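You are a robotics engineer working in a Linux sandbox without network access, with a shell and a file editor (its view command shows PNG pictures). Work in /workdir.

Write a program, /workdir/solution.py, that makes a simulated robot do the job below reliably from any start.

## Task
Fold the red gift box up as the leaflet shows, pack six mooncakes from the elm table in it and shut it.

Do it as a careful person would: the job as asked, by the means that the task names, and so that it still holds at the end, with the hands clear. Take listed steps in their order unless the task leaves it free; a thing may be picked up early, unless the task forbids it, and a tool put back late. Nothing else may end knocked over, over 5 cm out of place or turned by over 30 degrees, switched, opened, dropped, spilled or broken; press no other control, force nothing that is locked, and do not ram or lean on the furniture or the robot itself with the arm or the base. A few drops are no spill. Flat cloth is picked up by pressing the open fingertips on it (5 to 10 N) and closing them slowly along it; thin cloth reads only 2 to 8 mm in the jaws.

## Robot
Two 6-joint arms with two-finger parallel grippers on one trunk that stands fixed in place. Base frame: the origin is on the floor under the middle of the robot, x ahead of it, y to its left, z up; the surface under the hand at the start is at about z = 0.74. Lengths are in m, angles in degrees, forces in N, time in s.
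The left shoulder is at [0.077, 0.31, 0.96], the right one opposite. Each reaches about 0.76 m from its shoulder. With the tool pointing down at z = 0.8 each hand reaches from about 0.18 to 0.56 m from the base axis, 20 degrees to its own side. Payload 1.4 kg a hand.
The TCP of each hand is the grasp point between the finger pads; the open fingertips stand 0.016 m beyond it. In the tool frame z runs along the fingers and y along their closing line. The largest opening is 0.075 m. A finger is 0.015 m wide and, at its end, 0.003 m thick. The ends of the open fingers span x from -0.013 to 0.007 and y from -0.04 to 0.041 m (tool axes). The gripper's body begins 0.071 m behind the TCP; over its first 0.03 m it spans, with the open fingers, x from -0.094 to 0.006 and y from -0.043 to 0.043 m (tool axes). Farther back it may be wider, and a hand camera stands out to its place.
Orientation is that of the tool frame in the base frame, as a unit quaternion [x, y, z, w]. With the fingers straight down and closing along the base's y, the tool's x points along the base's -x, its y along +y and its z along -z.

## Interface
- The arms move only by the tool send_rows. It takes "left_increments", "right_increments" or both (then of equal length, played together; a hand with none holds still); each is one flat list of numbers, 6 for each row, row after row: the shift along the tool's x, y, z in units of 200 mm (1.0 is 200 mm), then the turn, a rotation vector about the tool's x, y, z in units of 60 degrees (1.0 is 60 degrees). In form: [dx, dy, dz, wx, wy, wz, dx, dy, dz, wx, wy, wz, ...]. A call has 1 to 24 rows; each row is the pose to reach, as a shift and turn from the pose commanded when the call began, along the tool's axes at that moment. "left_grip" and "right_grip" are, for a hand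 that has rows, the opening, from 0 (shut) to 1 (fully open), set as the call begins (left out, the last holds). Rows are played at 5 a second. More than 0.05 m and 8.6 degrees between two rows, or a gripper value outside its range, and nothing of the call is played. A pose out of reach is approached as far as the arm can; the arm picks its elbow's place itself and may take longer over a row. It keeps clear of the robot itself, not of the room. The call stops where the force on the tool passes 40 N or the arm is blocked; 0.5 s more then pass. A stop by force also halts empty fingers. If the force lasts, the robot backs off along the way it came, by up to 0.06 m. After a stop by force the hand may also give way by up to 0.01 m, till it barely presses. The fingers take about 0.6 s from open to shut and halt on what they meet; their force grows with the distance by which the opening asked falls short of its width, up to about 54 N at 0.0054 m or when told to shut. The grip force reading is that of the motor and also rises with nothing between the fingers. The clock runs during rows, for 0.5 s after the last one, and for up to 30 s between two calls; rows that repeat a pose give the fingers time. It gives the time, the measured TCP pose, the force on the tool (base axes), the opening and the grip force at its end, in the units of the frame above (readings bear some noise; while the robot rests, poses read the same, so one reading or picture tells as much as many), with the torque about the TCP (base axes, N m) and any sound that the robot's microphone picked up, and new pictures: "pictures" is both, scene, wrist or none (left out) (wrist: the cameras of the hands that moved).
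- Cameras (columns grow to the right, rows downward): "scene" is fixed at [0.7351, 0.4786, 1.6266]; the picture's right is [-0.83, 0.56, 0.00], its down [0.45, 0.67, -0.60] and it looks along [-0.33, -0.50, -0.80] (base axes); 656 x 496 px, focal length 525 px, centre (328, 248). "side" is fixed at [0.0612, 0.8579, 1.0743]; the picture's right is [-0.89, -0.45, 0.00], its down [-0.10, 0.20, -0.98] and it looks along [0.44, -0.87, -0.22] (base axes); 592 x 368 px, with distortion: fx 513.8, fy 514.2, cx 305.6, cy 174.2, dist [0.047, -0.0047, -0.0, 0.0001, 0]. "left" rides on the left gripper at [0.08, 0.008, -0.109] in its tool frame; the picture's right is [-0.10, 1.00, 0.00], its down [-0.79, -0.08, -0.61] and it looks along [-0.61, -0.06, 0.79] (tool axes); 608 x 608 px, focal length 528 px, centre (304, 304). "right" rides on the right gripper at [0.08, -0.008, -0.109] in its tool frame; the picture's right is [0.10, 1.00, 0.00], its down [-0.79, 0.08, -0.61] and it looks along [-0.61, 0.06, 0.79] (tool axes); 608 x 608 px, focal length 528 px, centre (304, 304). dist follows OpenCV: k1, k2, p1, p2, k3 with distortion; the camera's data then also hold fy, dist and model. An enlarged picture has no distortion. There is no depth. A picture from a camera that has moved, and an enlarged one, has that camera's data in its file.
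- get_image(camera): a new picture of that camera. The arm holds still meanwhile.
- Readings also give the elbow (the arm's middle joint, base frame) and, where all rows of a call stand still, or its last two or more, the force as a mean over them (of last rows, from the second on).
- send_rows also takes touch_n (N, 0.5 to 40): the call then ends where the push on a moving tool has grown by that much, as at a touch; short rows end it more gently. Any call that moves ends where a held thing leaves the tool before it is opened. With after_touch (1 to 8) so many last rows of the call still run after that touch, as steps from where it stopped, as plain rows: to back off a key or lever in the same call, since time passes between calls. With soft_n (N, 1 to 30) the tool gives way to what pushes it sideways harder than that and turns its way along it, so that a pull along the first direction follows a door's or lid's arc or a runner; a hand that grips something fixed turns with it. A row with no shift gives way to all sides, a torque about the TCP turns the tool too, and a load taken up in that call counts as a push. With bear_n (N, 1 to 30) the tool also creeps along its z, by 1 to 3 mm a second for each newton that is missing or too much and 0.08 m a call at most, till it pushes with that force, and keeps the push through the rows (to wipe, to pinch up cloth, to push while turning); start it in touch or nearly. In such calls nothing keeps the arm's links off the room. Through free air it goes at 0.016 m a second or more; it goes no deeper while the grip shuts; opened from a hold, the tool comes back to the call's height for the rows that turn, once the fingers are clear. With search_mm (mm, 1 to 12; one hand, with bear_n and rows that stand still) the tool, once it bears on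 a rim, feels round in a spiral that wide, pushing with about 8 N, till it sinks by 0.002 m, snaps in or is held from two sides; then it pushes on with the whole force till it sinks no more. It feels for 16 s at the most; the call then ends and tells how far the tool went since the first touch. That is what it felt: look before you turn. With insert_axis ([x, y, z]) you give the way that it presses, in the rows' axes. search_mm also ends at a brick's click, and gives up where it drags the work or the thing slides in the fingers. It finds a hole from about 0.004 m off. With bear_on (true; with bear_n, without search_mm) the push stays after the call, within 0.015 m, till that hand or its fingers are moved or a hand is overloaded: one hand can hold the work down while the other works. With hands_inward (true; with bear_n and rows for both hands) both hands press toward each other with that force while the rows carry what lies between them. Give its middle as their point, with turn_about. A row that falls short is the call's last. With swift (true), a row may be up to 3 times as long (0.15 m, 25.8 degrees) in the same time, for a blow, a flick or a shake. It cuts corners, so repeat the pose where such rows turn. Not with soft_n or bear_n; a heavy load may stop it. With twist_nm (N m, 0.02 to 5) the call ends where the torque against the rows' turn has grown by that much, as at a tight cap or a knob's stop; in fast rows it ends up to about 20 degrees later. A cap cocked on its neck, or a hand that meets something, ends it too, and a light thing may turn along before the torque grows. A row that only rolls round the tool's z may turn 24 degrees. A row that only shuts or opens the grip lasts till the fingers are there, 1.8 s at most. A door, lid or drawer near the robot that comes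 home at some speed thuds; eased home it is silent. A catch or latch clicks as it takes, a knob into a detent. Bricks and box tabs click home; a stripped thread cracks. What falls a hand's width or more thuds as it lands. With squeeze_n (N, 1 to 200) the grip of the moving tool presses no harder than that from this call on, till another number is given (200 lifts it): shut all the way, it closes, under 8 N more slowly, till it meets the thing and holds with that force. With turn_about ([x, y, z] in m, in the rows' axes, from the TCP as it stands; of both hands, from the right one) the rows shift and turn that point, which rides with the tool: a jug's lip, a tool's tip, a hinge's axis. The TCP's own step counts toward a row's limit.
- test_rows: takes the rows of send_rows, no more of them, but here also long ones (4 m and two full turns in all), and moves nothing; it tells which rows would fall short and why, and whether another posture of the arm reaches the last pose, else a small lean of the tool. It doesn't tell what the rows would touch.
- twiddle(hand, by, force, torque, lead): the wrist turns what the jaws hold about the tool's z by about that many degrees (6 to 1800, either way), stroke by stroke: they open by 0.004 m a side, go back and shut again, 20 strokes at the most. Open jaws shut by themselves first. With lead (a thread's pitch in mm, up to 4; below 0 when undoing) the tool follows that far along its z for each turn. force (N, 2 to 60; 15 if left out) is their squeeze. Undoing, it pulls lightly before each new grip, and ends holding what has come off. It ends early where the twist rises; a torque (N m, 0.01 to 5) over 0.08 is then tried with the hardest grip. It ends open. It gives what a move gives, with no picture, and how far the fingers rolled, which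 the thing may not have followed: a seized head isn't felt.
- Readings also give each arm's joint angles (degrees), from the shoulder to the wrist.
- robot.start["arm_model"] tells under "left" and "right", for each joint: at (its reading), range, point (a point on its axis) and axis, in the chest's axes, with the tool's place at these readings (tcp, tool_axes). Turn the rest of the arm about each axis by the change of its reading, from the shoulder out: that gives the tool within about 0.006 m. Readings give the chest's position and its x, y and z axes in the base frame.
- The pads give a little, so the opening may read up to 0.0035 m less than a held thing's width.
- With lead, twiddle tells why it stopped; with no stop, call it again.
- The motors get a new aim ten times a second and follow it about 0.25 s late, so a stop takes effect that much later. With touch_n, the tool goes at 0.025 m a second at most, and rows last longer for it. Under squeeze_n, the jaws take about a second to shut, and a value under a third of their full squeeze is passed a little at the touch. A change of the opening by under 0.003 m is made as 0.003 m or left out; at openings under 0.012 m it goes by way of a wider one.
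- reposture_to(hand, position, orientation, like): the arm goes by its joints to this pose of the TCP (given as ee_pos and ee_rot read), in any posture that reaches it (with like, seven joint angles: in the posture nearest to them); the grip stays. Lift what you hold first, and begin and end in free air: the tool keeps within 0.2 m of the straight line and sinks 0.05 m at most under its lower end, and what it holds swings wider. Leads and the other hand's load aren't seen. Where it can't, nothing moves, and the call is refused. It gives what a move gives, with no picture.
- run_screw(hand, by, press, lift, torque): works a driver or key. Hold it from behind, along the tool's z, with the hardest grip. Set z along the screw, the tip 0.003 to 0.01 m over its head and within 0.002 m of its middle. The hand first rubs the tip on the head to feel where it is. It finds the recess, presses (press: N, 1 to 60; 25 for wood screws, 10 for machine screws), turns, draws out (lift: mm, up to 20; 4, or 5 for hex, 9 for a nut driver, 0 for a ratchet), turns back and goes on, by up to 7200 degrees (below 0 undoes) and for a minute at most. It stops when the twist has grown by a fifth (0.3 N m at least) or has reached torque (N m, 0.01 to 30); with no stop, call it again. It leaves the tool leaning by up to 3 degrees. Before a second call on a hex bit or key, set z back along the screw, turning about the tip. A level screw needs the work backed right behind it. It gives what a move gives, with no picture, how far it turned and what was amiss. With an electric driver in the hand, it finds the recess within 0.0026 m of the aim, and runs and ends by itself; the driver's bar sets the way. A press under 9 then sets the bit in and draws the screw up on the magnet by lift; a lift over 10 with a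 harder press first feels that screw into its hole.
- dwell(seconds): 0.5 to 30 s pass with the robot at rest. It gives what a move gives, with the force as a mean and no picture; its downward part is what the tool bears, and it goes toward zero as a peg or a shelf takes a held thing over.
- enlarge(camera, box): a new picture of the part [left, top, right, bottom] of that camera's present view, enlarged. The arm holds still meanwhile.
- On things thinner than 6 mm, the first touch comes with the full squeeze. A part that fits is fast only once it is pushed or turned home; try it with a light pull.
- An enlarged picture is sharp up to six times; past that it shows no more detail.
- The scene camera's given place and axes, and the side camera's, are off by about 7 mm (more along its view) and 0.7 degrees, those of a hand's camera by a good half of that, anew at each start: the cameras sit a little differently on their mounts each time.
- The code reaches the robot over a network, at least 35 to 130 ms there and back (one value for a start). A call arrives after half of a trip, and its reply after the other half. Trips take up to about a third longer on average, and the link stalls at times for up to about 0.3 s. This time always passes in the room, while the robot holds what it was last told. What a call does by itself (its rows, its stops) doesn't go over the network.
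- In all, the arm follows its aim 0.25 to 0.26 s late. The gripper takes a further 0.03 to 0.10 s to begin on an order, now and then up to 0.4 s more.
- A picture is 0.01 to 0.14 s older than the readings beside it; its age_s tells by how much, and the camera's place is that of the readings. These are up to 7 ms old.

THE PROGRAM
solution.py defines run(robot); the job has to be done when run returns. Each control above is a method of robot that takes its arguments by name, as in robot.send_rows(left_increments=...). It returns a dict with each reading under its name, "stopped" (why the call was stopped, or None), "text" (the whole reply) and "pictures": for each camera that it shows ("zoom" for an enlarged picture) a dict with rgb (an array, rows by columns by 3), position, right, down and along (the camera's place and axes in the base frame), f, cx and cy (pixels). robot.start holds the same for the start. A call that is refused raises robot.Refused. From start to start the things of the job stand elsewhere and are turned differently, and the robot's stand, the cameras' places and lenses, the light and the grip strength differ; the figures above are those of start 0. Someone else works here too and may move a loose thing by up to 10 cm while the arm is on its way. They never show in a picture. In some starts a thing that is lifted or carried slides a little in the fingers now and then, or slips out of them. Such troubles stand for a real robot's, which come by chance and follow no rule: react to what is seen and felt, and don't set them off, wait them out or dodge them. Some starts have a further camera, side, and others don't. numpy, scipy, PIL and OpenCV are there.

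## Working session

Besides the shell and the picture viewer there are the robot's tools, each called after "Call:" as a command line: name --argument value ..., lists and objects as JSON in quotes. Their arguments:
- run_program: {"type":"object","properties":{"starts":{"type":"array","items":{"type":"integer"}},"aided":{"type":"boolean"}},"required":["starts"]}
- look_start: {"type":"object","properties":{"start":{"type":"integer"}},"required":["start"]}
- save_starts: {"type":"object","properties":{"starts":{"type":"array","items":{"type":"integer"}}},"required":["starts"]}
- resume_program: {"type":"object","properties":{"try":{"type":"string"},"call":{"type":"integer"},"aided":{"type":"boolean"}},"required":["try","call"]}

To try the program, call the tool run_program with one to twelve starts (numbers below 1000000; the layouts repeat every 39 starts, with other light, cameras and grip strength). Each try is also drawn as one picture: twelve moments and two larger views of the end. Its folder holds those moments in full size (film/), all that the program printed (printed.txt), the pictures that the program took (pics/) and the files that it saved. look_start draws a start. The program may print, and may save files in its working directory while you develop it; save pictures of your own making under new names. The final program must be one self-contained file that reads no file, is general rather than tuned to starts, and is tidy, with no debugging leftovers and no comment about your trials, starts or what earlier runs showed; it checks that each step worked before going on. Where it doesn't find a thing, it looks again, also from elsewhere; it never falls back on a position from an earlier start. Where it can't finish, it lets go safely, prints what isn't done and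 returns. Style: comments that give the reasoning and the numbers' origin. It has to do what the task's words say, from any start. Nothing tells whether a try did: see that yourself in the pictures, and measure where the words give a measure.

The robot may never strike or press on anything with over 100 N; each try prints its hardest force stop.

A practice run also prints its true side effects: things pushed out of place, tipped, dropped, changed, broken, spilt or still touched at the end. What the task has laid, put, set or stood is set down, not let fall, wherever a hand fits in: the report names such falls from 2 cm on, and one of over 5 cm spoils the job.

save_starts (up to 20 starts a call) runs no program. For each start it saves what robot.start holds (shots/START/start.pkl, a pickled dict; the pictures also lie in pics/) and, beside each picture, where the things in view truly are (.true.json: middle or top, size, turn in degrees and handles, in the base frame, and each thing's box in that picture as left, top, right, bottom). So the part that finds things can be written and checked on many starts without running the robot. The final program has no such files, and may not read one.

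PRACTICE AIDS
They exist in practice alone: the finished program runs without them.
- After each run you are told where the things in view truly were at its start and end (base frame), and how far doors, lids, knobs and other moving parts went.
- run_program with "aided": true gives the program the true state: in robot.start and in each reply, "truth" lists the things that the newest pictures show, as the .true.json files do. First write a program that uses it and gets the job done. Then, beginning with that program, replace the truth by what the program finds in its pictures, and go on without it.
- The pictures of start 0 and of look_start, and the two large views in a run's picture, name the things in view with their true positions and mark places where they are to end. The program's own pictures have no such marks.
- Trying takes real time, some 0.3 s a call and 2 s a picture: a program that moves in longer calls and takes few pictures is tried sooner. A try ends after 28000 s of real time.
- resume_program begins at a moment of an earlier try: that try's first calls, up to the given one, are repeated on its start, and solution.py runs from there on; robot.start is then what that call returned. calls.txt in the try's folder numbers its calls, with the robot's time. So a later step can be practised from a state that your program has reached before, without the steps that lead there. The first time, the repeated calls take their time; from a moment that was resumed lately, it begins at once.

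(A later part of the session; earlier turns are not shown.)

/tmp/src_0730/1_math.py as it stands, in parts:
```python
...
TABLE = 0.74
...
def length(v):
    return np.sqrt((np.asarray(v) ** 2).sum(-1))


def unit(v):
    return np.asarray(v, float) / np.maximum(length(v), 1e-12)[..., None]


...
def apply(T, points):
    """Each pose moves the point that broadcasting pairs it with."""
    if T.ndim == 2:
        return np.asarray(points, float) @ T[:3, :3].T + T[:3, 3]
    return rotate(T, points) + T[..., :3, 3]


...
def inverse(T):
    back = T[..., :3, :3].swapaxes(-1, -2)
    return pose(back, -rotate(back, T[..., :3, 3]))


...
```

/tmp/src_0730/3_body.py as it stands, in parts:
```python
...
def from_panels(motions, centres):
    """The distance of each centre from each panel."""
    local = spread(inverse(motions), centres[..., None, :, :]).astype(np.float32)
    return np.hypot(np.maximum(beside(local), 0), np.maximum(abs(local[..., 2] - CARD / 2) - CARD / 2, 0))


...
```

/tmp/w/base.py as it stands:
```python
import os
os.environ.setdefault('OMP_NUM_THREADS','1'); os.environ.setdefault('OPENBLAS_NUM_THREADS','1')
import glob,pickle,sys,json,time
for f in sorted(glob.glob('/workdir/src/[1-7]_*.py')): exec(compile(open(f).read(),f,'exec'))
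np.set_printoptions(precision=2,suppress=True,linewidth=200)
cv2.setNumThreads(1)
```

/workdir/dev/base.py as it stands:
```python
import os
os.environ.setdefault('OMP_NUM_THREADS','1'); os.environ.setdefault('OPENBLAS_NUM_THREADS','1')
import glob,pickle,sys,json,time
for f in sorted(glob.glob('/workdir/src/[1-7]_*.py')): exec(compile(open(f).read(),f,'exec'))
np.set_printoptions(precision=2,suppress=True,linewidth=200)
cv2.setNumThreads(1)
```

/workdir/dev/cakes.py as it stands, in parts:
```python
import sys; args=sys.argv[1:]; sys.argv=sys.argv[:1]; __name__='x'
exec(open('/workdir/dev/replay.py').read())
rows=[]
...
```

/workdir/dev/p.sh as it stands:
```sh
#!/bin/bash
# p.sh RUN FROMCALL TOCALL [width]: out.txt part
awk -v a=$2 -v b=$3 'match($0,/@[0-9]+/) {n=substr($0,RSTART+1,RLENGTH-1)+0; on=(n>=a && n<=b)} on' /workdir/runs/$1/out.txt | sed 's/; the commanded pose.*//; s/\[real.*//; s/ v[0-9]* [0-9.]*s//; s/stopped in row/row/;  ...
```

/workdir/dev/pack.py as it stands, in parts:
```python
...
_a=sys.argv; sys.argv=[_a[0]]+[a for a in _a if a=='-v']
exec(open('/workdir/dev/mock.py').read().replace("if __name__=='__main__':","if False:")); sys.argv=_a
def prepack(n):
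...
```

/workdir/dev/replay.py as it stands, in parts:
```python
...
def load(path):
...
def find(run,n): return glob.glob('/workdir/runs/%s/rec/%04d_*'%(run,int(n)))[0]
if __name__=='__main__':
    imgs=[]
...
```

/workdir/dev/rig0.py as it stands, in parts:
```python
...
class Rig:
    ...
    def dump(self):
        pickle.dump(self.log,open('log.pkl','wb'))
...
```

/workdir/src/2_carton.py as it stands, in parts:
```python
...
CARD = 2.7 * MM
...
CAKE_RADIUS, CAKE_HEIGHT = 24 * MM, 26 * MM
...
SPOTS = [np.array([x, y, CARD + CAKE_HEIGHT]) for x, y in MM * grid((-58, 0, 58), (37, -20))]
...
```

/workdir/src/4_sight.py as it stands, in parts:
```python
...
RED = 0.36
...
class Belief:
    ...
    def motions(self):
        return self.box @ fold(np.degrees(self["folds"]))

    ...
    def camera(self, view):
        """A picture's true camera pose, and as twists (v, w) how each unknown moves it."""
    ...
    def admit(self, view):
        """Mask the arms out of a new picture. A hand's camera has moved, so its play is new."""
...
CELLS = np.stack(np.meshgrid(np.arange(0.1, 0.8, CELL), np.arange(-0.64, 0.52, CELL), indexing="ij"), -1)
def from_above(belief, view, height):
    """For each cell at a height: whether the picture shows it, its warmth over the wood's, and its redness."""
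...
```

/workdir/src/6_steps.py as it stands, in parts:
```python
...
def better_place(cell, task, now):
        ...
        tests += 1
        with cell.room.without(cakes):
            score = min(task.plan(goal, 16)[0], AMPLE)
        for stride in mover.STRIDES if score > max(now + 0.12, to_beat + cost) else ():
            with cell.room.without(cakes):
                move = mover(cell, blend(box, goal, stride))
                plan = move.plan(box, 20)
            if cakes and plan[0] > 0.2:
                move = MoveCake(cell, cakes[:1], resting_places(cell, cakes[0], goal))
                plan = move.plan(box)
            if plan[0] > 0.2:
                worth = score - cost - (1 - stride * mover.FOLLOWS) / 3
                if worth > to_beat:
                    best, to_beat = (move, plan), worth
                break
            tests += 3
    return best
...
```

View /workdir/view/a.png

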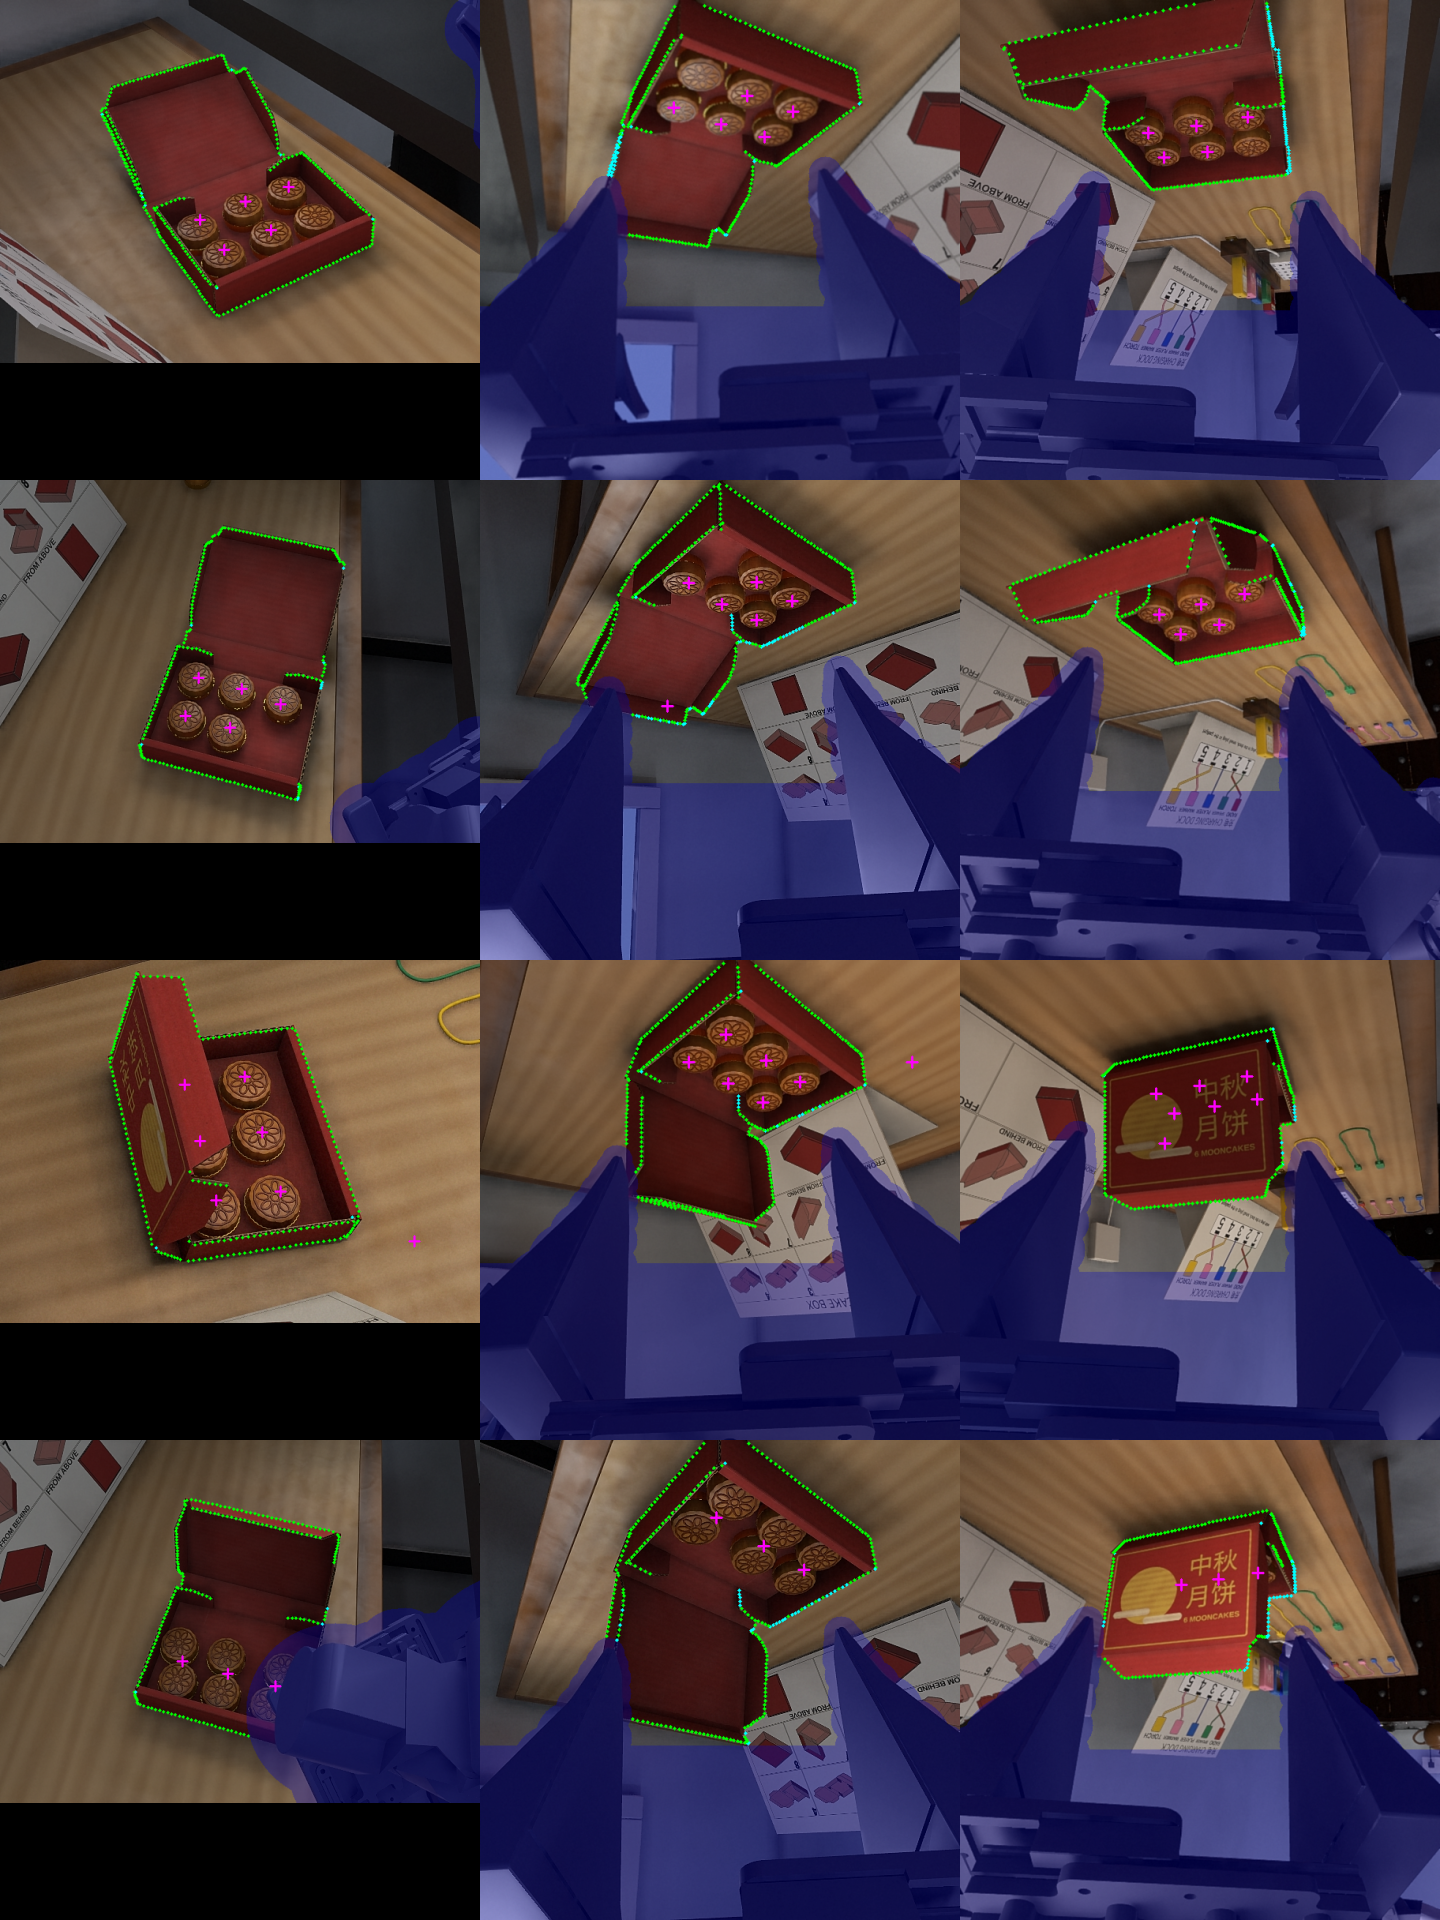

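```bash
cd /workdir; sed -n 1,329p src/4_sight.py
```

```text
# ------------------------------------------------------------------------------------------------
# Pictures. Redness, log(R B / G^2), is about 0.8 on the card's faces in any light, and within 0.15
# of zero on wood, on grey things and on the card's cut edges. Warmth, log(R / B), is about 0.5 on
# wood, twice that on pastry, and about zero on the leaflet, the walls and the floor.

RED = 0.36
APEX = np.array([4.8, 2.0, 16.0]) * MM  # a shut finger's top as its camera sees it, in the tool frame
DIRECTIONS = 12


def sample(image, pixels):
    """An image's values at any array of pixels; zero outside it."""
    where = np.moveaxis(pixels, -1, 0)[::-1]
    return ndimage.map_coordinates(image, where, order=1, output=np.float32)


class View:
    """A picture with its pinhole model. Camera poses have x to the right, y down and z along."""

    def __init__(self, picture, hands, name):
        self.rgb, self.f = picture["rgb"], picture["f"]
        self.hands = [copy.copy(hand) for hand in hands.values()]
        self.hand = next((hand for hand in self.hands if hand.side == name), None)
        # Pixel centres lie at whole numbers in the array, at halves in the camera's data.
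        self.centre = np.array([picture["cx"], picture["cy"]]) - 0.5
        self.size = np.array(self.rgb.shape[1::-1])
        axes = np.column_stack([picture[key] for key in ("right", "down", "along")])
        self.given = pose(Rotation.from_matrix(axes).as_matrix(), picture["position"])
        self.mount = inverse(self.hand.read) @ self.given if self.hand else None
        r, g, b = np.log(cv2.GaussianBlur(self.rgb.astype(np.float32), (0, 0), 0.8) + 6).transpose(2, 0, 1)
        self.red, self.warm, self.bright = r + b - 2 * g, r - b, r
        self.free = np.ones(self.red.shape, np.uint8)

    def pixels(self, local):
        return self.f * local[..., :2] / np.maximum(local[..., 2:], 1e-3) + self.centre

    def project(self, camera, points):
        return self.pixels(apply(inverse(camera), points))

    def mask(self, camera, centres, radii):
        """Rule out the part of the picture that these balls cover."""
        local = apply(inverse(camera), centres)
        for (u, v), point, radius in zip(self.pixels(local), local, radii):
            if point[2] > max(radius, 0.5 * length(point)):
                cv2.circle(self.free, (int(u), int(v)), int(self.f * radius * length(point) / point[2] ** 2), 0, -1)

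    def edge_distances(self):
        """For each direction of passing from red to not red, how far away the nearest such edge is."""
        red = (self.red > RED).astype(np.uint8)
        red = cv2.morphologyEx(red, cv2.MORPH_OPEN, np.ones((2, 2), np.uint8), anchor=(0, 0))
        edge = (red > cv2.erode(red, np.ones((3, 3), np.uint8))) & (self.free > 0)
        dv, du = np.gradient(cv2.GaussianBlur(np.clip(self.red, 0, 2 * RED), (0, 0), 1.2))
        direction = np.arctan2(-dv[edge], -du[edge]) / (2 * np.pi) * DIRECTIONS
        maps = []
        for k in range(DIRECTIONS):
            others = np.ones_like(red)
            others[edge] = abs((direction - k + DIRECTIONS / 2) % DIRECTIONS - DIRECTIONS / 2) > 1
            maps.append(cv2.distanceTransform(others, cv2.DIST_L2, 3))
        return np.array(maps)

    def trace(self, points, tangents):
        """Pixels, outward normals, foreshortening and pixels a metre of edge points in the camera's frame."""
        pixels = self.pixels(points)
        scale = self.f / np.maximum(points[..., 2], 1e-3)
        way = (self.pixels(points + MM * tangents) - pixels) / (MM * scale[..., None])
        inside = (abs(pixels - self.size / 2) < self.size / 2 - 4).all(-1) & (points[..., 2] > 0.05)
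        pixels = np.where(inside[..., None], pixels, 0)
        u, v = np.moveaxis(np.rint(pixels).astype(int), -1, 0)
        return pixels, unit(way[..., ::-1] * [-1, 1]), length(way) * inside * self.free[v, u], scale

    def agreement(self, points, tangents, tolerance):
        """How well each edge point is borne out (0 to 1), and its weight."""
        pixels, normals, weight, scale = self.trace(points, tangents)
        u, v = np.moveaxis(np.rint(pixels).astype(int), -1, 0)
        k = np.rint(np.arctan2(normals[..., 1], normals[..., 0]) / (2 * np.pi) * DIRECTIONS).astype(int)
        miss = (self.edge_distances[k % DIRECTIONS, v, u] / (tolerance * scale + 1)) ** 2
        return np.maximum(1 - miss, 0), weight


def finger_apex(brightness, guess):
    """The pixel of a dark fingertip's top near a guess; None where it isn't clear."""
    u, v = np.rint(guess).astype(int)
    left, top = u - 60, v - 70
    patch = cv2.resize(brightness[top:v + 70, left:u + 60], None, fx=4, fy=4)
    dark, bright = np.percentile(patch[-80:], 8), np.percentile(patch[:80], 25)
    if bright < 1.3 * dark + 8:
        return None
    finger = cv2.morphologyEx((patch < (dark + bright) / 2).astype(np.uint8), cv2.MORPH_OPEN, np.ones((13, 13)))
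    _, labels, stats, _ = cv2.connectedComponentsWithStats(finger)
    rows, columns = np.nonzero(labels == 1 + stats[1:, cv2.CC_STAT_AREA].argmax())
    first = rows.min()
    cap = (rows >= first + 16) & (rows < first + 32)
    if first == 0 or not 24 < cap.sum() / 16 < 80:
        return None
    # The cap's area gives its top more finely than its first row does.
    height = np.count_nonzero(rows < first + 24) / (cap.sum() / 16)
    return np.array([left + (columns[cap].mean() + 0.5) / 4 - 0.5, top + (first + 24 - height) / 4 - 0.5])


def card_edges(eye, motions, pick):
    """Where an eye sees red end, for one or more shapes of the carton (its panels' motions).

    That is the rim of a face that looks at the eye, where the cut edge shows beside it or where no
    card lies behind. Gives points on the blank, in space, their tangents, and which of them show.
    """
    eyes = apply(inverse(motions), eye)
    own, out = motions[..., RIM_PANEL[pick], :, :], RIM_OUT[pick]
    sight = unit(eyes[..., RIM_PANEL[pick], :] - RIM_AT[pick])
    face = np.sign(sight[..., 2:])
    flat = RIM_AT[pick] + face * CARD / 2 * Z
    points, tangents = apply(own, flat), rotate(own, face * cross(Z, out))
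    past = points + 1.5 * MM * unit(cross(tangents, eye - points))
    rays = (spread(inverse(motions), past[..., None, :, :]) - eyes[..., None, :]).astype(np.float32)
    slopes = rays / (rays[..., 2:] + np.float32(1e-9))
    share = (CARD / 2 - eyes[..., None, 2]).astype(np.float32) / (rays[..., 2] + np.float32(1e-9))
    middles = eyes[..., None, :].astype(np.float32) + share[..., None] * rays
    hit = (beside(middles, np.clip(slopes, -4, 4) * np.float32(CARD / 2)) < 0.5 * MM) & (share > 0)
    hit &= np.arange(len(NAMES))[:, None] != RIM_PANEL[pick]
    striped = RIM_CUT[pick] & ((sight * out).sum(-1) > 0.45)
    hidden = (hit & (share < 1)).any(-2) | (abs(sight[..., 2]) < 0.1)
    return flat, points, tangents, ~hidden & (striped | ~hit.any(-2))


def hunt(score, guess, middle, span, count):
    """The best point of a range, by evenly spread tries that close in on the best finds."""
    pattern = 2 * (np.outer(np.arange(count), [0.6180340, 0.4142136, 0.7320508][:len(guess)]) % 1) - 1
    best = np.array([middle], float)
    for share, tolerance, tries in ((1, 0.012, count), (0.2, 0.006, count // 2), (0.06, 0.003, count // 3)):
        points = np.vstack([guess, best, np.resize(best, (tries, len(guess))) + share * pattern[:tries] * span])
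        best = points[np.argsort(-score(points, tolerance))[:6]]
    return best[0]


class Belief:
    """One Gaussian over the arms' errors, the cameras' mounts, the box's pose and its creases (in radians)."""

    # Creases that are sought together, and the angles that they can have.
    GROUPS = ([{("side", s): (-5, 110)} for s in (NEAR, FAR)]
              + [{(ear, s): (-35, 115)} for ear in ("front ear", "back ear") for s in (NEAR, FAR)]
              + [{"front": (-5, 95), "rim": (-5, 100), "inner": (-10, 115)}, {"back": (-5, 95), "lid": (-15, 100)}]
              + [{("wing", s): (-20, 115)} for s in (NEAR, FAR)] + [{"flap": (-20, 115)}])
    TOUCHED, LEFT_ALONE = 6, 2.5

    def __init__(self):
        # The task gives the cameras' errors; a joint's zero, sag and play add up to its 2 to 6 degrees.
        spreads = {"scene": [0.008, 0.008, 0.015, 0.012, 0.012, 0.012],
                   "box": [0.1, 0.1, 0.0003, 0.002, 0.002, 0.5], "folds": [0.004] * len(CREASES)}
        for side in SIDES:
            spreads[side, "zero"] = np.radians([1.0, 0.7, 0.7, 2.5, 2.5, 3.5])
            spreads[side, "sag"] = np.radians([0, 0.04, 0.05, 0.15, 0.15, 0])
            spreads[side, "play"] = np.radians([0.15, 0.2, 0.15, 0.2, 0.25, 0.25])
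            spreads[side, "base"] = [0.005, 0.005, 0.002, 0.004, 0.006, 0]
            spreads[side, "mount"] = [0.004, 0.004, 0.008, 0.007, 0.007, 0.007]
        ends = np.cumsum([len(v) for v in spreads.values()])
        self.part = {key: np.arange(end - len(v), end) for (key, v), end in zip(spreads.items(), ends)}
        self.spread = np.concatenate(list(spreads.values())) + 1e-7
        self.x, self.P = np.zeros(ends[-1]), np.diag(self.spread ** 2)
        self["box"] = [0.45, 0, TABLE, 0, 0, np.pi]
        for side in SIDES:
            self[side, "sag"] = np.radians([0, 0.04, 0.05, 0.12, 0.1, 0])
        # By how many degrees each crease may have changed since the last look; 0 if it is flat or locked.
        self.doubt = dict.fromkeys(CREASES, 0)

    def __getitem__(self, key):
        return self.x[self.part[key]]

    def __setitem__(self, key, value):
        self.x[self.part[key]] = value

    def renew(self, key, value):
        """Forget all about these unknowns but that they are near a value."""
        index = self.part[key]
        self.x[index] = value
        self.P[index, :] = self.P[:, index] = 0
        self.P[index, index] = self.spread[index] ** 2

    def loosen(self, way, share=0.0):
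        """The box may have moved by so much, and its creases by such a share of their doubt."""
        index = np.r_[self.part["box"][[0, 1, 5]], self.part["folds"]]
        self.P[index, index] += np.square(np.r_[way, way, way / 0.15, share * np.radians(list(self.doubt.values()))])

    @property
    def box(self):
        x, y, z, pitch, roll, yaw = self["box"]
        return nudge(np.array([x, y, z, pitch, roll, 0])) @ pose(turn(Z, np.degrees(yaw)))

    @box.setter
    def box(self, B):
        self["box"] = [*B[:2, 3], TABLE, 0, 0, np.radians(yaw_of(B))]

    @property
    def folds(self):
        return dict(zip(CREASES, np.degrees(self["folds"]).tolist()))

    def expect(self, folds):
        self["folds"] = np.radians(list({**self.folds, **folds}.values()))
        self.suspect(folds)

    def suspect(self, creases):
        self.doubt.update(dict.fromkeys(creases, self.TOUCHED))

    def fix(self, folds):
        """These creases can't move any more."""
        self.expect(folds)
        index = self.part["folds"][[CREASES.index(name) for name in folds]]
        self.P[index, :] = self.P[:, index] = 0
        self.P[index, index] = self.spread[index] ** 2
        self.doubt.update(dict.fromkeys(folds, 0))

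    def motions(self):
        return self.box @ fold(np.degrees(self["folds"]))

    def joint_errors(self, hand, q):
        """True minus read joint angles."""
        side = hand.side
        return np.degrees(self[side, "zero"] + self[side, "play"] + self[side, "sag"] * hand.chain.weight_torques(q))

    def camera(self, view):
        """A picture's true camera pose, and as twists (v, w) how each unknown moves it."""
        twists = np.zeros((len(self.x), 6))
        if view.hand:
            side, chain, q = view.hand.side, view.hand.chain, view.hand.q
            key = side, "mount"
            T, p, a = chain.forward(q + self.joint_errors(view.hand, q))
            T = nudge(self[side, "base"]) @ T @ view.mount @ nudge(self[key])
            twists[self.part[side, "base"]] = np.eye(6)
            for name, gain in (("zero", 1), ("play", 1), ("sag", chain.weight_torques(q)[:, None])):
                twists[self.part[side, name]] = gain * np.hstack([cross(p, a), a])
        else:
            key, T = "scene", view.given @ nudge(self["scene"])
        axes = T[:3, :3].T
        twists[self.part[key]] = np.block([[axes, 0 * axes], [cross(T[:3, 3], axes), axes]])
        return T, twists

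    def admit(self, view):
        """Mask the arms out of a new picture. A hand's camera has moved, so its play is new."""
        if view.hand:
            self.renew((view.hand.side, "play"), 0)
        camera = self.camera(view)[0]
        for hand in view.hands:
            centres = body_centres(hand.chain, hand.q + self.joint_errors(hand, hand.q), hand.width)
            centres = apply(nudge(self[hand.side, "base"]), centres)
            if hand is view.hand:
                count = 2 * len(FINGER)
                view.mask(camera, centres[:count], RADII[:count] + 4 * MM)
                view.free[int(view.project(view.mount, [0.012, 0, -0.045])[1]):] = 0  # the palm
            else:
                view.mask(camera, centres, RADII + 14 * MM)
        return view

    def solve(self, measure, prior, rounds):
        """Gauss-Newton from the present mean; measure() gives weighted residuals and slopes."""
        scale = np.outer(self.spread, self.spread)
        information = np.linalg.inv(self.P / scale)
        for _ in range(rounds):
            r, J = measure()
            J = J * self.spread
            H = information + J.T @ J
            self.x = self.x - self.spread * np.linalg.solve(H, J.T @ r + information @ ((self.x - prior) / self.spread))
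        return np.linalg.inv(H) * scale

    def see_fingertips(self, views):
        """Tie a hand's camera to its open fingers, which stand out in the mean of several pictures."""
        view, brightness = views[0], np.mean([np.exp(view.bright) for view in views], 0)
        key = view.hand.side, "mount"
        tips = np.array([APEX * [1, s, 1] + s * view.hand.width / 2 * Y for s in (1, -1)])
        found = [finger_apex(brightness, p) for p in view.project(view.mount, tips)]
        if found[0] is None or found[1] is None:
            return False

        def residuals(six):
            return (view.project(view.mount @ nudge(six), tips) - found).ravel() / 0.6

        def measure():
            r, J = residuals(self[key]), np.zeros((4, len(self.x)))
            J[:, self.part[key]] = np.transpose([residuals(self[key] + 1e-6 * e) - r for e in np.eye(6)]) / 1e-6
            return r, J

        prior = self.x.copy()
        P = self.solve(measure, prior, 3)
        fits = abs(residuals(self[key])).max() < 2.5
        self.x, self.P = (self.x, P) if fits else (prior, self.P)
        return fits

    def slopes(self, view, flat, panels, normals):
        """Pixels of points of the blank, and how each unknown moves them along image normals."""
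        camera, twists = self.camera(view)
        motions = self.motions()
        points = apply(motions[panels], flat)
        local = apply(inverse(camera), points)
        pull = np.hstack([normals, -(normals * local[:, :2]).sum(1, keepdims=True) / local[:, 2:]])
        pull = (pull * view.f / local[:, 2:]) @ camera[:3, :3].T
        wrench = np.hstack([pull, cross(points, pull)])
        J = -wrench @ twists.T
        J[:, self.part["box"]] = np.hstack([pull, cross(points - self.box[:3, 3], pull)])
        axes = rotate(motions[1:], [PANELS[name][2] for name in CREASES])
        pivots = apply(motions[1:], [PANELS[name][1] for name in CREASES])
        J[:, self.part["folds"]] = wrench @ np.hstack([cross(pivots, axes), axes]).T * CARRIES[:, panels].T
        return view.pixels(local), J

    def refine(self, views, reaches=(0.005, 0.003, 0.002), first=None):
        """Fit all unknowns to the edges nearest to the expected ones (as if the box stood at `first`)."""
        prior = self.x.copy()
        for reach in reaches:
            motions = self.motions() if first is None else first @ inverse(self.box) @ self.motions()
            first, matches = None, []
            for view in views:
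                camera = self.camera(view)[0]
                flat, points, tangents, shown = card_edges(camera[:3, 3], motions, slice(None))
                pixels, normals, weight, scale = view.trace(apply(inverse(camera), points), tangents @ camera[:3, :3])
                use = np.flatnonzero(shown & (weight > 0.3))
                steps = np.outer(reach * scale[use] + 1, np.linspace(-1, 1, 25))
                line = pixels[use, None] + steps[..., None] * normals[use, None]
                over, free = sample(view.red, line) - RED, sample(view.free, line) > 0.99
                a, b = over[:, :-1], over[:, 1:]
                offsets = steps[:, :-1] + np.diff(steps) * a / np.maximum(a - b, 1e-6)
                offsets = np.where((a > 0) & (b <= 0) & free[:, :-1] & free[:, 1:], offsets, np.inf)
                offset = offsets[np.arange(len(use)), abs(offsets).argmin(1)]
                use, offset = use[np.isfinite(offset)], offset[np.isfinite(offset)]
                matches.append((view, flat[use], RIM_PANEL[use], normals[use],
                                pixels[use] + offset[:, None] * normals[use], scale[use]))

            def measure():
                rows = []
                for view, flat, panels, normals, found, scale in matches:
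                    pixels, J = self.slopes(view, flat, panels, normals)
```

```bash
cd /workdir; cat > /tmp/ck2.py <<'E'
import sys
_a=sys.argv; sys.argv=['x']
exec(open('/workdir/dev/replay.py').read().replace("if __name__=='__main__':","if False:"))
out=[]
for f in sorted(glob.glob('/workdir/runs/095*/rec/*look*')):
    n=int(f.split('/')[-1][:4])
    if n<330: continue
    d=pickle.load(open(f,'rb'))
    if not str(d['task']).startswith(('cake','Carry','MoveCake')) or not d['room']['packed']: continue
    d,views,b0,b1,room=load(f)
    for v in views[:3]:
        x=b1.x.copy(),b1.P.copy(); b1.admit(v); b1.x,b1.P=x
        T=np.reshape(views[0].raw['truth']['cakes'],(-1,3)); T=apply(inverse(views[0].raw['truth']['box']),T)
        cam=b1.camera(v)[0]; eye=cam[:3,3]
        free,warm,red=from_above(b1,v,TABLE+CARD+CAKE_HEIGHT)
        card=np.median(v.red[(v.red>RED)&(v.free>0)])
        for k,s in enumerate(SPOTS):
            p=apply(b1.box,s); ray=p+np.outer(np.arange(0,.25,.008),unit(eye-p))
            clear=from_panels(b1.motions(),ray).min(); m=length(CELLS-p[:2])<.016
            if clear<.012 or not free[m].all(): continue
            out.append((f.split('/')[-3][-2:],n,v.raw['name'],k,length(T[:,:2]-s[:2]).min()*1000,np.median(red[m]),card,np.median(warm[m]),unit(eye-p)[2]))
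pickle.dump(out,open('/tmp/ck2.pkl','wb'))
A=np.array([o[4:] for o in out])
np.set_printoptions(precision=2,suppress=True,linewidth=200)
for name,m in (('cake',A[:,0]<15),('empty',A[:,0]>40)):
    for lab,mm in (('steep',A[:,4]>.7),('flat',A[:,4]<=.7)):
        B=A[m&mm]; print(name,lab,len(B),'red',np.percentile(B[:,1],[0,2,10,50,90,98,100]),'rel',np.percentile(B[:,1]/B[:,2],[0,2,10,50,90,98,100]))
print('card',np.percentile(A[:,2],[0,10,50,90,100]))
E
time python3 /tmp/ck2.py
```

```text
cake steep 198 red [-0.16 -0.15 -0.07 -0.03  0.08  0.11  0.11] rel [-0.22 -0.2  -0.09 -0.04  0.11  0.13  0.14]
cake flat 755 red [-0.2  -0.16 -0.11 -0.02  0.05  0.1   0.14] rel [-0.26 -0.22 -0.14 -0.02  0.06  0.11  0.17]
empty steep 111 red [0.71 0.72 0.72 0.77 0.83 0.84 0.87] rel [0.95 0.95 0.96 0.99 1.03 1.04 1.04]
empty flat 342 red [0.61 0.62 0.69 0.77 0.83 0.87 0.88] rel [0.81 0.82 0.88 0.96 1.   1.02 1.03]
card [0.7  0.72 0.8  0.89 1.03]
real	0m16.546s
user	0m15.219s
sys	0m0.499s
```

```bash
cd /workdir; dev/p.sh 095_start47 0 900 | cut -c1-190; echo; dev/p.sh 095_start60 0 900 | cut -c1-190
```

```text
 calibrate@20 t=29 B(0.485,0.064,170) | err(-2,-2,0.7) cakes 6+0
Drag@20 1.01 left (-0.05, 0.05, 5, 180, 0) (0.16, 0, 5, 180, 0) -> (0.42,0.06,158) 
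 look@29 t=52 B(0.433,0.058,162) | err(-2,-2,0.6) cakes 6+0
Drag@29 1.03 left (-0.05, 0.05, 5, 180, 0) (0.16, 0, 5, 225, 0) -> (0.47,0.06,150) 
 look@38 t=67 B(0.445,0.067,158) | err(-1,-2,0.3) cakes 6+0
RaiseSides@38 0.80 left ((30, 30), 74, 0.03, -30, 1) (0.045, 35, 270, 0) 
 look@65 t=118 B(0.448,0.070,157) sN52 sF25 | err(-1,-2,0.1) cakes 6+0
sN@65 0.93 right (0, 35, -1) 
 look@78 t=146 B(0.447,0.077,157) sN86 sF25 feN-7 beN-8 | err(-1,-2,0.3) cakes 6+0
Carry@78 1.04 left (('side', 1), 0, 0, 1) -> (0.42,0.09,164) 
 look@89 t=162 B(0.426,0.090,164) sN86 sF25 feN-7 beN-8 | err(-1,-2,0.7) cakes 6+0
sF@89 0.47 left (0, 35, -1) 
 call 95 row 3L: slip
 call 96 row 1L: slip
 TROUBLE@98 the left jaws don't hold what they should in ['do:1748', 'take_side:1580', 'pinch:1189']
 look@104 t=182 B(0.392,0.094,169) sN85 sF21 feN-7 beN-8 | err(-3,-2,0.5) cakes 6+0
Carry@104 1.03 left (('side', 1), 0, 0, 1) -> (0.45,0.06,156) 
 look@115 t=198 B(0.449,0.059,156) sN86 sF21 feN-7 beN-8 | err(-1,-3,0.2) cakes 6+0
Carry@115 1.04 left (('side', 1), 0, 0, 1) -> (0.42,0.09,172) 
 look@126 t=215 B(0.425,0.089,172) sN86 sF21 feN-7 beN-8 | err(-2,-2,0.3) cakes 6+0
sF@126 0.91 left (-0.045, 20, -1) 
 call 132 row 3L: slip
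 TROUBLE@134 the left jaws don't hold what they should in ['do:1748', 'take_side:1580', 'pinch:1189']
 look@140 t=235 B(0.408,0.089,174) sN85 sF29 feN-7 beN-8 | err(-2,-2,0.8) cakes 6+0
sF@140 0.80 left (-0.045, 0, -1) 
 call 145 row 3L: slip
 look@157 t=270 B(0.407,0.086,174) sN85 sF88 feN-7 feF-23 beN-8 beF-23 | err(-1,-2,0.5) cakes 6+0
Carry@157 1.04 left (('side', 1), 0, 0, 1) -> (0.42,0.09,188) 
 look@168 t=286 B(0.421,0.088,188) sN86 sF88 feN-7 feF-23 beN-8 beF-23 | err(-2,-2,0.6) cakes 6+0
beN@168 0.86 right (147, 0, 1, 34) (-0.135, 0, 150, 0) 
 look@184 t=321 B(0.419,0.088,187) sN85 sF88 feN-7 feF-23 beN87 beF-23 | err(-2,-3,0.2) cakes 6+0
Carry@184 1.04 left (('side', 1), 0, 0, 1) -> (0.39,0.06,172) 
 look@195 t=336 B(0.394,0.063,173) sN86 sF88 feN-7 feF-23 beN87 beF-23 | err(-1,-2,1.0) cakes 6+0
beF@195 0.44 right (147, 12, 1, 0) (-0.135, 0, 240, 0) 
 look@211 t=374 B(0.395,0.063,173) sN86 sF90 feN-7 feF-22 beN87 beF86 | err(-0,-2,0.2) cakes 6+0
feN@211 0.93 left (147, 0, -1, 18) (0.19, 0, 180, 0) 
 look@227 t=410 B(0.390,0.064,174) sN86 sF90 feN87 feF-22 beN87 beF86 | err(-0,-2,0.1) cakes 6+0
feF@227 1.03 left (147, 0, -1, 0) (0.16, 0, 150, 0) 
 look@243 t=448 B(0.390,0.064,174) sN86 sF91 feN87 feF86 beN87 beF86 | err(-1,-2,0.2) cakes 6+0
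CreaseRim@243 0.93 left (12, 0.018, 30, -1) (0.04, 30, 270, 0) 
 look@272 t=502 B(0.398,0.062,174) fr21 ri55 in8 sN86 sF90 feN87 feF87 beN87 beF86 | err(0,-2,0.3) in+16 ri-14 VF cakes 6+0
RollFront@272 0.69 left (20, -1) (0.058, 42, 270, 0) 
 call 288 row 1L: slip
 call 291 row 3L: slip
 call 292 row 3R: the arm was blocked
 TROUBLE@292 row 3R: the arm was blocked
 look@300 t=547 B(0.380,0.064,173) fr52 ri42 in52 ba3 sN86 sF90 feN87 feF88 beN84 beF86 | err(-0,-4,0.1) in+64 ri+37 STALE? feF=63 VF cakes 6+0
RollFront@300 0.63 left (20, -1) (0.058, 42, 270, 0) 
 look@330 t=597 B(0.381,0.064,173) fr52 ri53 in63 sN86 sF90 feN87 feF87 beN84 beF86 | err(-1,-2,-0.3) in-49 ri+53 feN+27 li+7 VF cakes 6+0
RollFront@330 0.63 left (20, -1) (0.058, 42, 270, 0) 
 call 347 row 3L: slip
 call 349 row 1L: slip
 look@362 t=656 B(0.382,0.069,173) fr52 ri53 in63 sN86 sF90 feN87 feF87 beN84 beF86 | err(1,-3,0.6) in-49 ri+53 feN-90 li+4 VF cakes 6+0
RollFront@362 0.62 left (20, -1) (0.058, 42, 270, 0) 
 call 380 row 1L: slip
 call 381 row 4R: the arm was blocked (hand on something outside)
 TROUBLE@381 row 4R: the arm was blocked (hand on something outside)
 look@389 t=702 B(0.359,0.084,166) fr52 ri53 in63 sN86 sF90 feN87 feF87 beN84 beF86 | err(-6,-3,0.7) feN-88 fl+7 sN-10 feF+5 STALE? wN=76 VF cakes 6+0
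Carry@389 0.96 right (('side', -1), 0, -20, 1) -> (0.42,0.03,156) 
 look@400 t=720 B(0.416,0.039,157) fr52 ri53 in63 sN86 sF89 feN87 feF87 beN84 beF86 | err(2,-3,0.7) beN-4 STALE? ri=77 in=39 VF cakes 6+0
RollFront@400 0.69 left (35, -1) (0.058, 42, 300, 0) 
 call 413 row 5L: slip
 call 416 row 4L: slip
 call 418 row 2L: slip
 call 428 row 1L: slip
 look@434 t=777 B(0.421,0.036,157) fr70 ri53 in64 sN86 sF89 feN86 feF89 beN84 beF83 | err(2,-3,0.4) feN+22 beN-7 STALE? ri=99 in=18 fr=51 VF cakes 6+0
END
[sim 777 calls 434 real 1091 cpu 52 rss 433]

 calibrate@20 t=27 B(0.461,0.028,207) | err(2,-4,-0.1) cakes 6+0
RaiseSides@20 0.91 right ((38, 22), 74, -0.03, 30, -1) (-0.045, 20, 90, 0) 
 look@47 t=84 B(0.462,0.028,208) sN52 sF29 | err(4,-4,0.7) cakes 6+0
sN@47 0.93 left (0, -35, 1) 
 look@60 t=112 B(0.464,0.024,207) sN86 sF25 feN-8 beN-8 | err(4,-5,0.5) cakes 6+0
sF@60 0.93 left (-0.045, 20, -1) 
 call 66 row 3L: slip
 look@77 t=148 B(0.478,0.023,208) sN85 sF88 feN-8 feF-14 beN-8 beF-14 | err(4,-5,-0.1) cakes 6+0
beN@77 1.04 right (147, 0, 1, 0) (-0.135, 0, 180, 0) 
 look@93 t=186 B(0.477,0.023,208) sN85 sF88 feN-8 feF-14 beN87 beF-14 | err(3,-6,-0.1) cakes 6+0
MoveCake@93 1.05 right (18, 75) (18, 75) [439 -294]->[434 -342] 
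 look@105 t=214 B(0.477,0.024,208) sN85 sF88 feN-8 feF-14 beN87 beF-14 | err(3,-6,-0.1) cakes 6+0
Carry@105 1.04 right (('side', 1), 0, 0, -1) -> (0.39,0.03,172) 
 look@116 t=234 B(0.394,0.029,173) sN86 sF88 feN-8 feF-14 beN87 beF-14 | err(8,-2,0.5) cakes 6+0
beF@116 0.65 right (147, 0, 1, 0) (-0.135, 0, 210, 0) 
 look@132 t=270 B(0.394,0.029,173) sN86 sF88 feN-8 feF-14 beN87 beF86 | err(8,-2,0.6) cakes 6+0
feN@132 0.93 left (147, 0, -1, 18) (0.16, 0, 180, 0) 
 look@148 t=308 B(0.392,0.029,173) sN86 sF88 feN87 feF-14 beN87 beF86 | err(9,-1,-0.1) cakes 6+0
feF@148 0.99 left (147, 12, -1, 0) (0.19, 0, 180, 0) 
 look@164 t=344 B(0.391,0.029,173) sN86 sF88 feN87 feF86 beN87 beF86 | err(9,-1,-0.1) cakes 6+0
CreaseRim@164 0.90 left (12, -0.018, 30, -1) (0.04, 30, 270, 0) 
 look@193 t=400 B(0.394,0.025,173) fr21 ri59 in3 sN86 sF88 feN87 feF87 beN87 beF86 | err(10,-2,-0.1) in+10 ri-8 cakes 6+0
RollFront@193 0.61 left (35, -1) (0.058, 42, 270, 0) 
 call 207 row 4L: slip
 call 211 row 3L: slip
 call 214 row 2L: slip
 call 219 row 2L: slip
 look@228 t=458 B(0.398,0.023,173) beN82 beF86 | err(10,-2,-0.3) cakes 6+0
LiftLid@228 0.60 right (14, 0, -30, 1) (0.02, 30, 90, 0) 
 look@251 t=502 B(0.398,0.021,174) ba32 li19 fl4 beN87 beF87 | err(11,-2,-0.2) cakes 6+0
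Carry@251 1.03 left ('front', 0, 0, -1) -> (0.42,0.06,148) 
 look@262 t=520 B(0.420,0.058,148) ba32 li19 fl4 beN87 beF87 | err(10,4,0.2) fl-4 cakes 6+0
wF@262 0.47 right (65, 1, 0, 0) (0, -1, 0) 
 look@280 t=556 B(0.422,0.060,149) ba32 li19 fl4 beN87 beF87 wF87 | err(11,4,0.1) cakes 6+0
wN@280 0.46 right (45, -1, 50, 0) (0, -1, 0) 
 call 292 ['row 2 (row 2: the arm would meet the other arm; short by 0.016 m and 0.0 degrees)'] 
 TROUBLE@292 row 2 (row 2: the arm would meet the other arm; short by 0.016 m and 0.0 degrees) in ['do:1770', 'let_go:1198', 'do:1181']
 call 294 ['row 1 (row 1: the arm would meet the other arm; short by 0.009 m and 0.0 degrees)'] 
 call 295 ['row 1 (row 1: the arm would meet the other arm; short by 0.015 m and 0.0 degrees)'] 
 look@301 t=594 B(0.422,0.059,149) ba32 li19 fl4 beN87 beF87 wN85 wF87 | err(10,3,-0.2) cakes 6+0
Carry@301 1.03 left ('front', 0, 0, -1) -> (0.42,0.06,172) 
 look@312 t=611 B(0.420,0.058,171) ba32 li18 fl4 beN87 beF87 wN85 wF87 | err(10,-1,0.4) cakes 6+0
flap@312 0.85 right (10, 0, -20, 1) (0, -1, 0.04) 
 look@330 t=646 B(0.422,0.061,172) ba32 li19 fl70 beN87 beF87 wN85 wF87 | err(10,-3,0.6) STALE? ba=12 VF cakes 6+0
c1@330 1.02 left (18, 180) (18, 150) [598 219]->[483 11] 
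 look@343 t=670 B(0.426,0.062,172) ba12 li18 fl70 beN87 beF74 wN85 wF86 | err(10,-3,0.1) cakes 5+1
c2@343 0.80 left (8, 180) (8, 60) [424 293]->[486 74] 
 look@357 t=698 B(0.426,0.062,172) ba12 li18 fl70 beN87 beF74 wN85 wF86 | err(10,-3,0.2) cakes 4+2
c3@357 1.02 left (18, 270) (18, 165) [325 254]->[421 26] 
 look@371 t=728 B(0.426,0.062,172) ba12 li18 fl70 beN87 beF74 wN85 wF86 | err(10,-3,0.2) cakes 3+3
c4@371 0.88 right (18, 180) (18, 225) [605 -340]->[429 82] 
 look@385 t=756 B(0.426,0.062,172) ba12 li18 fl70 beN87 beF74 wN85 wF86 | err(10,-3,0.2) cakes 2+4
c5@385 0.87 right (8, 180) (8, 210) [337 -323]->[363 33] 
 look@399 t=784 B(0.426,0.062,172) ba12 li18 fl70 beN87 beF74 wN85 wF86 | err(10,-3,0.2) cakes 1+5
c6@399 0.77 right (18, 120) (18, 225) [434 -337]->[371 90] 
 look@413 t=816 B(0.426,0.063,172) ba12 li18 fl70 beN87 beF74 wN85 wF86 | err(10,-3,0.2) cakes 0+6
ShutLid@413 0.17 left (35, -1) (0, 1) 
 call 424 row 8L: slip
 look@439 t=875 B(0.442,0.143,176) ba11 li44 fl61 beN87 beF87 wN79 wF86 | err(10,-6,0.4) cakes 0+6
 look@443 t=884 B(0.442,0.143,176) ba11 li44 fl61 beN87 beF87 wN79 wF86 | err(11,-6,0.4) cakes 1+6
ShutLid@443 0.15 left (35, -1) (0, 1) 
 call 453 row 12L: slip
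 look@468 t=944 B(0.450,0.250,180) ba6 li43 fl77 beN85 beF83 wN78 wF86 | err(11,-5,0.7) cakes 0+6
Carry@468 0.22 left ('front', -0.04, 0, -1) -> (0.39,0.03,164) 
 look@480 t=969 B(0.394,0.037,165) ba6 li43 fl77 beN85 beF83 wN78 wF86 | err(11,-2,0.6) cakes 0+6
ShutLid@480 0.27 left (35, -1) (0, 1) 
 call 490 row 8L: slip
 look@505 t=1030 B(0.412,0.113,175) ba10 li47 fl63 beN85 beF87 wN79 wF86 | err(10,-4,-0.0) cakes 0+6
ShutLid@505 0.15 left (35, -1) (20, 1) 
 call 510 row 1L: slip
 call 517 row 9L: slip
 look@532 t=1092 B(0.404,0.183,186) ba11 li50 fl65 beN85 beF87 wN70 wF86 | err(10,-6,0.1) ri-11 in+11 cakes 0+6
 look@536 t=1099 B(0.405,0.183,186) ba11 li50 fl65 beN85 beF87 wN70 wF86 | err(10,-6,0.0) ri-11 in+11 cakes 1+6
 look@539 t=1099 B(0.405,0.183,186) ba11 li50 fl65 beN85 beF87 wN70 wF86 | err(10,-6,0.0) ri-11 in+11 cakes 1+6
 look@542 t=1099 B(0.405,0.183,186) ba11 li50 fl65 beN85 beF87 wN70 wF86 | err(10,-6,0.0) ri-11 in+11 cakes 1+6
END
[sim 1099 calls 542 real 1621 cpu 99 rss 434]
```

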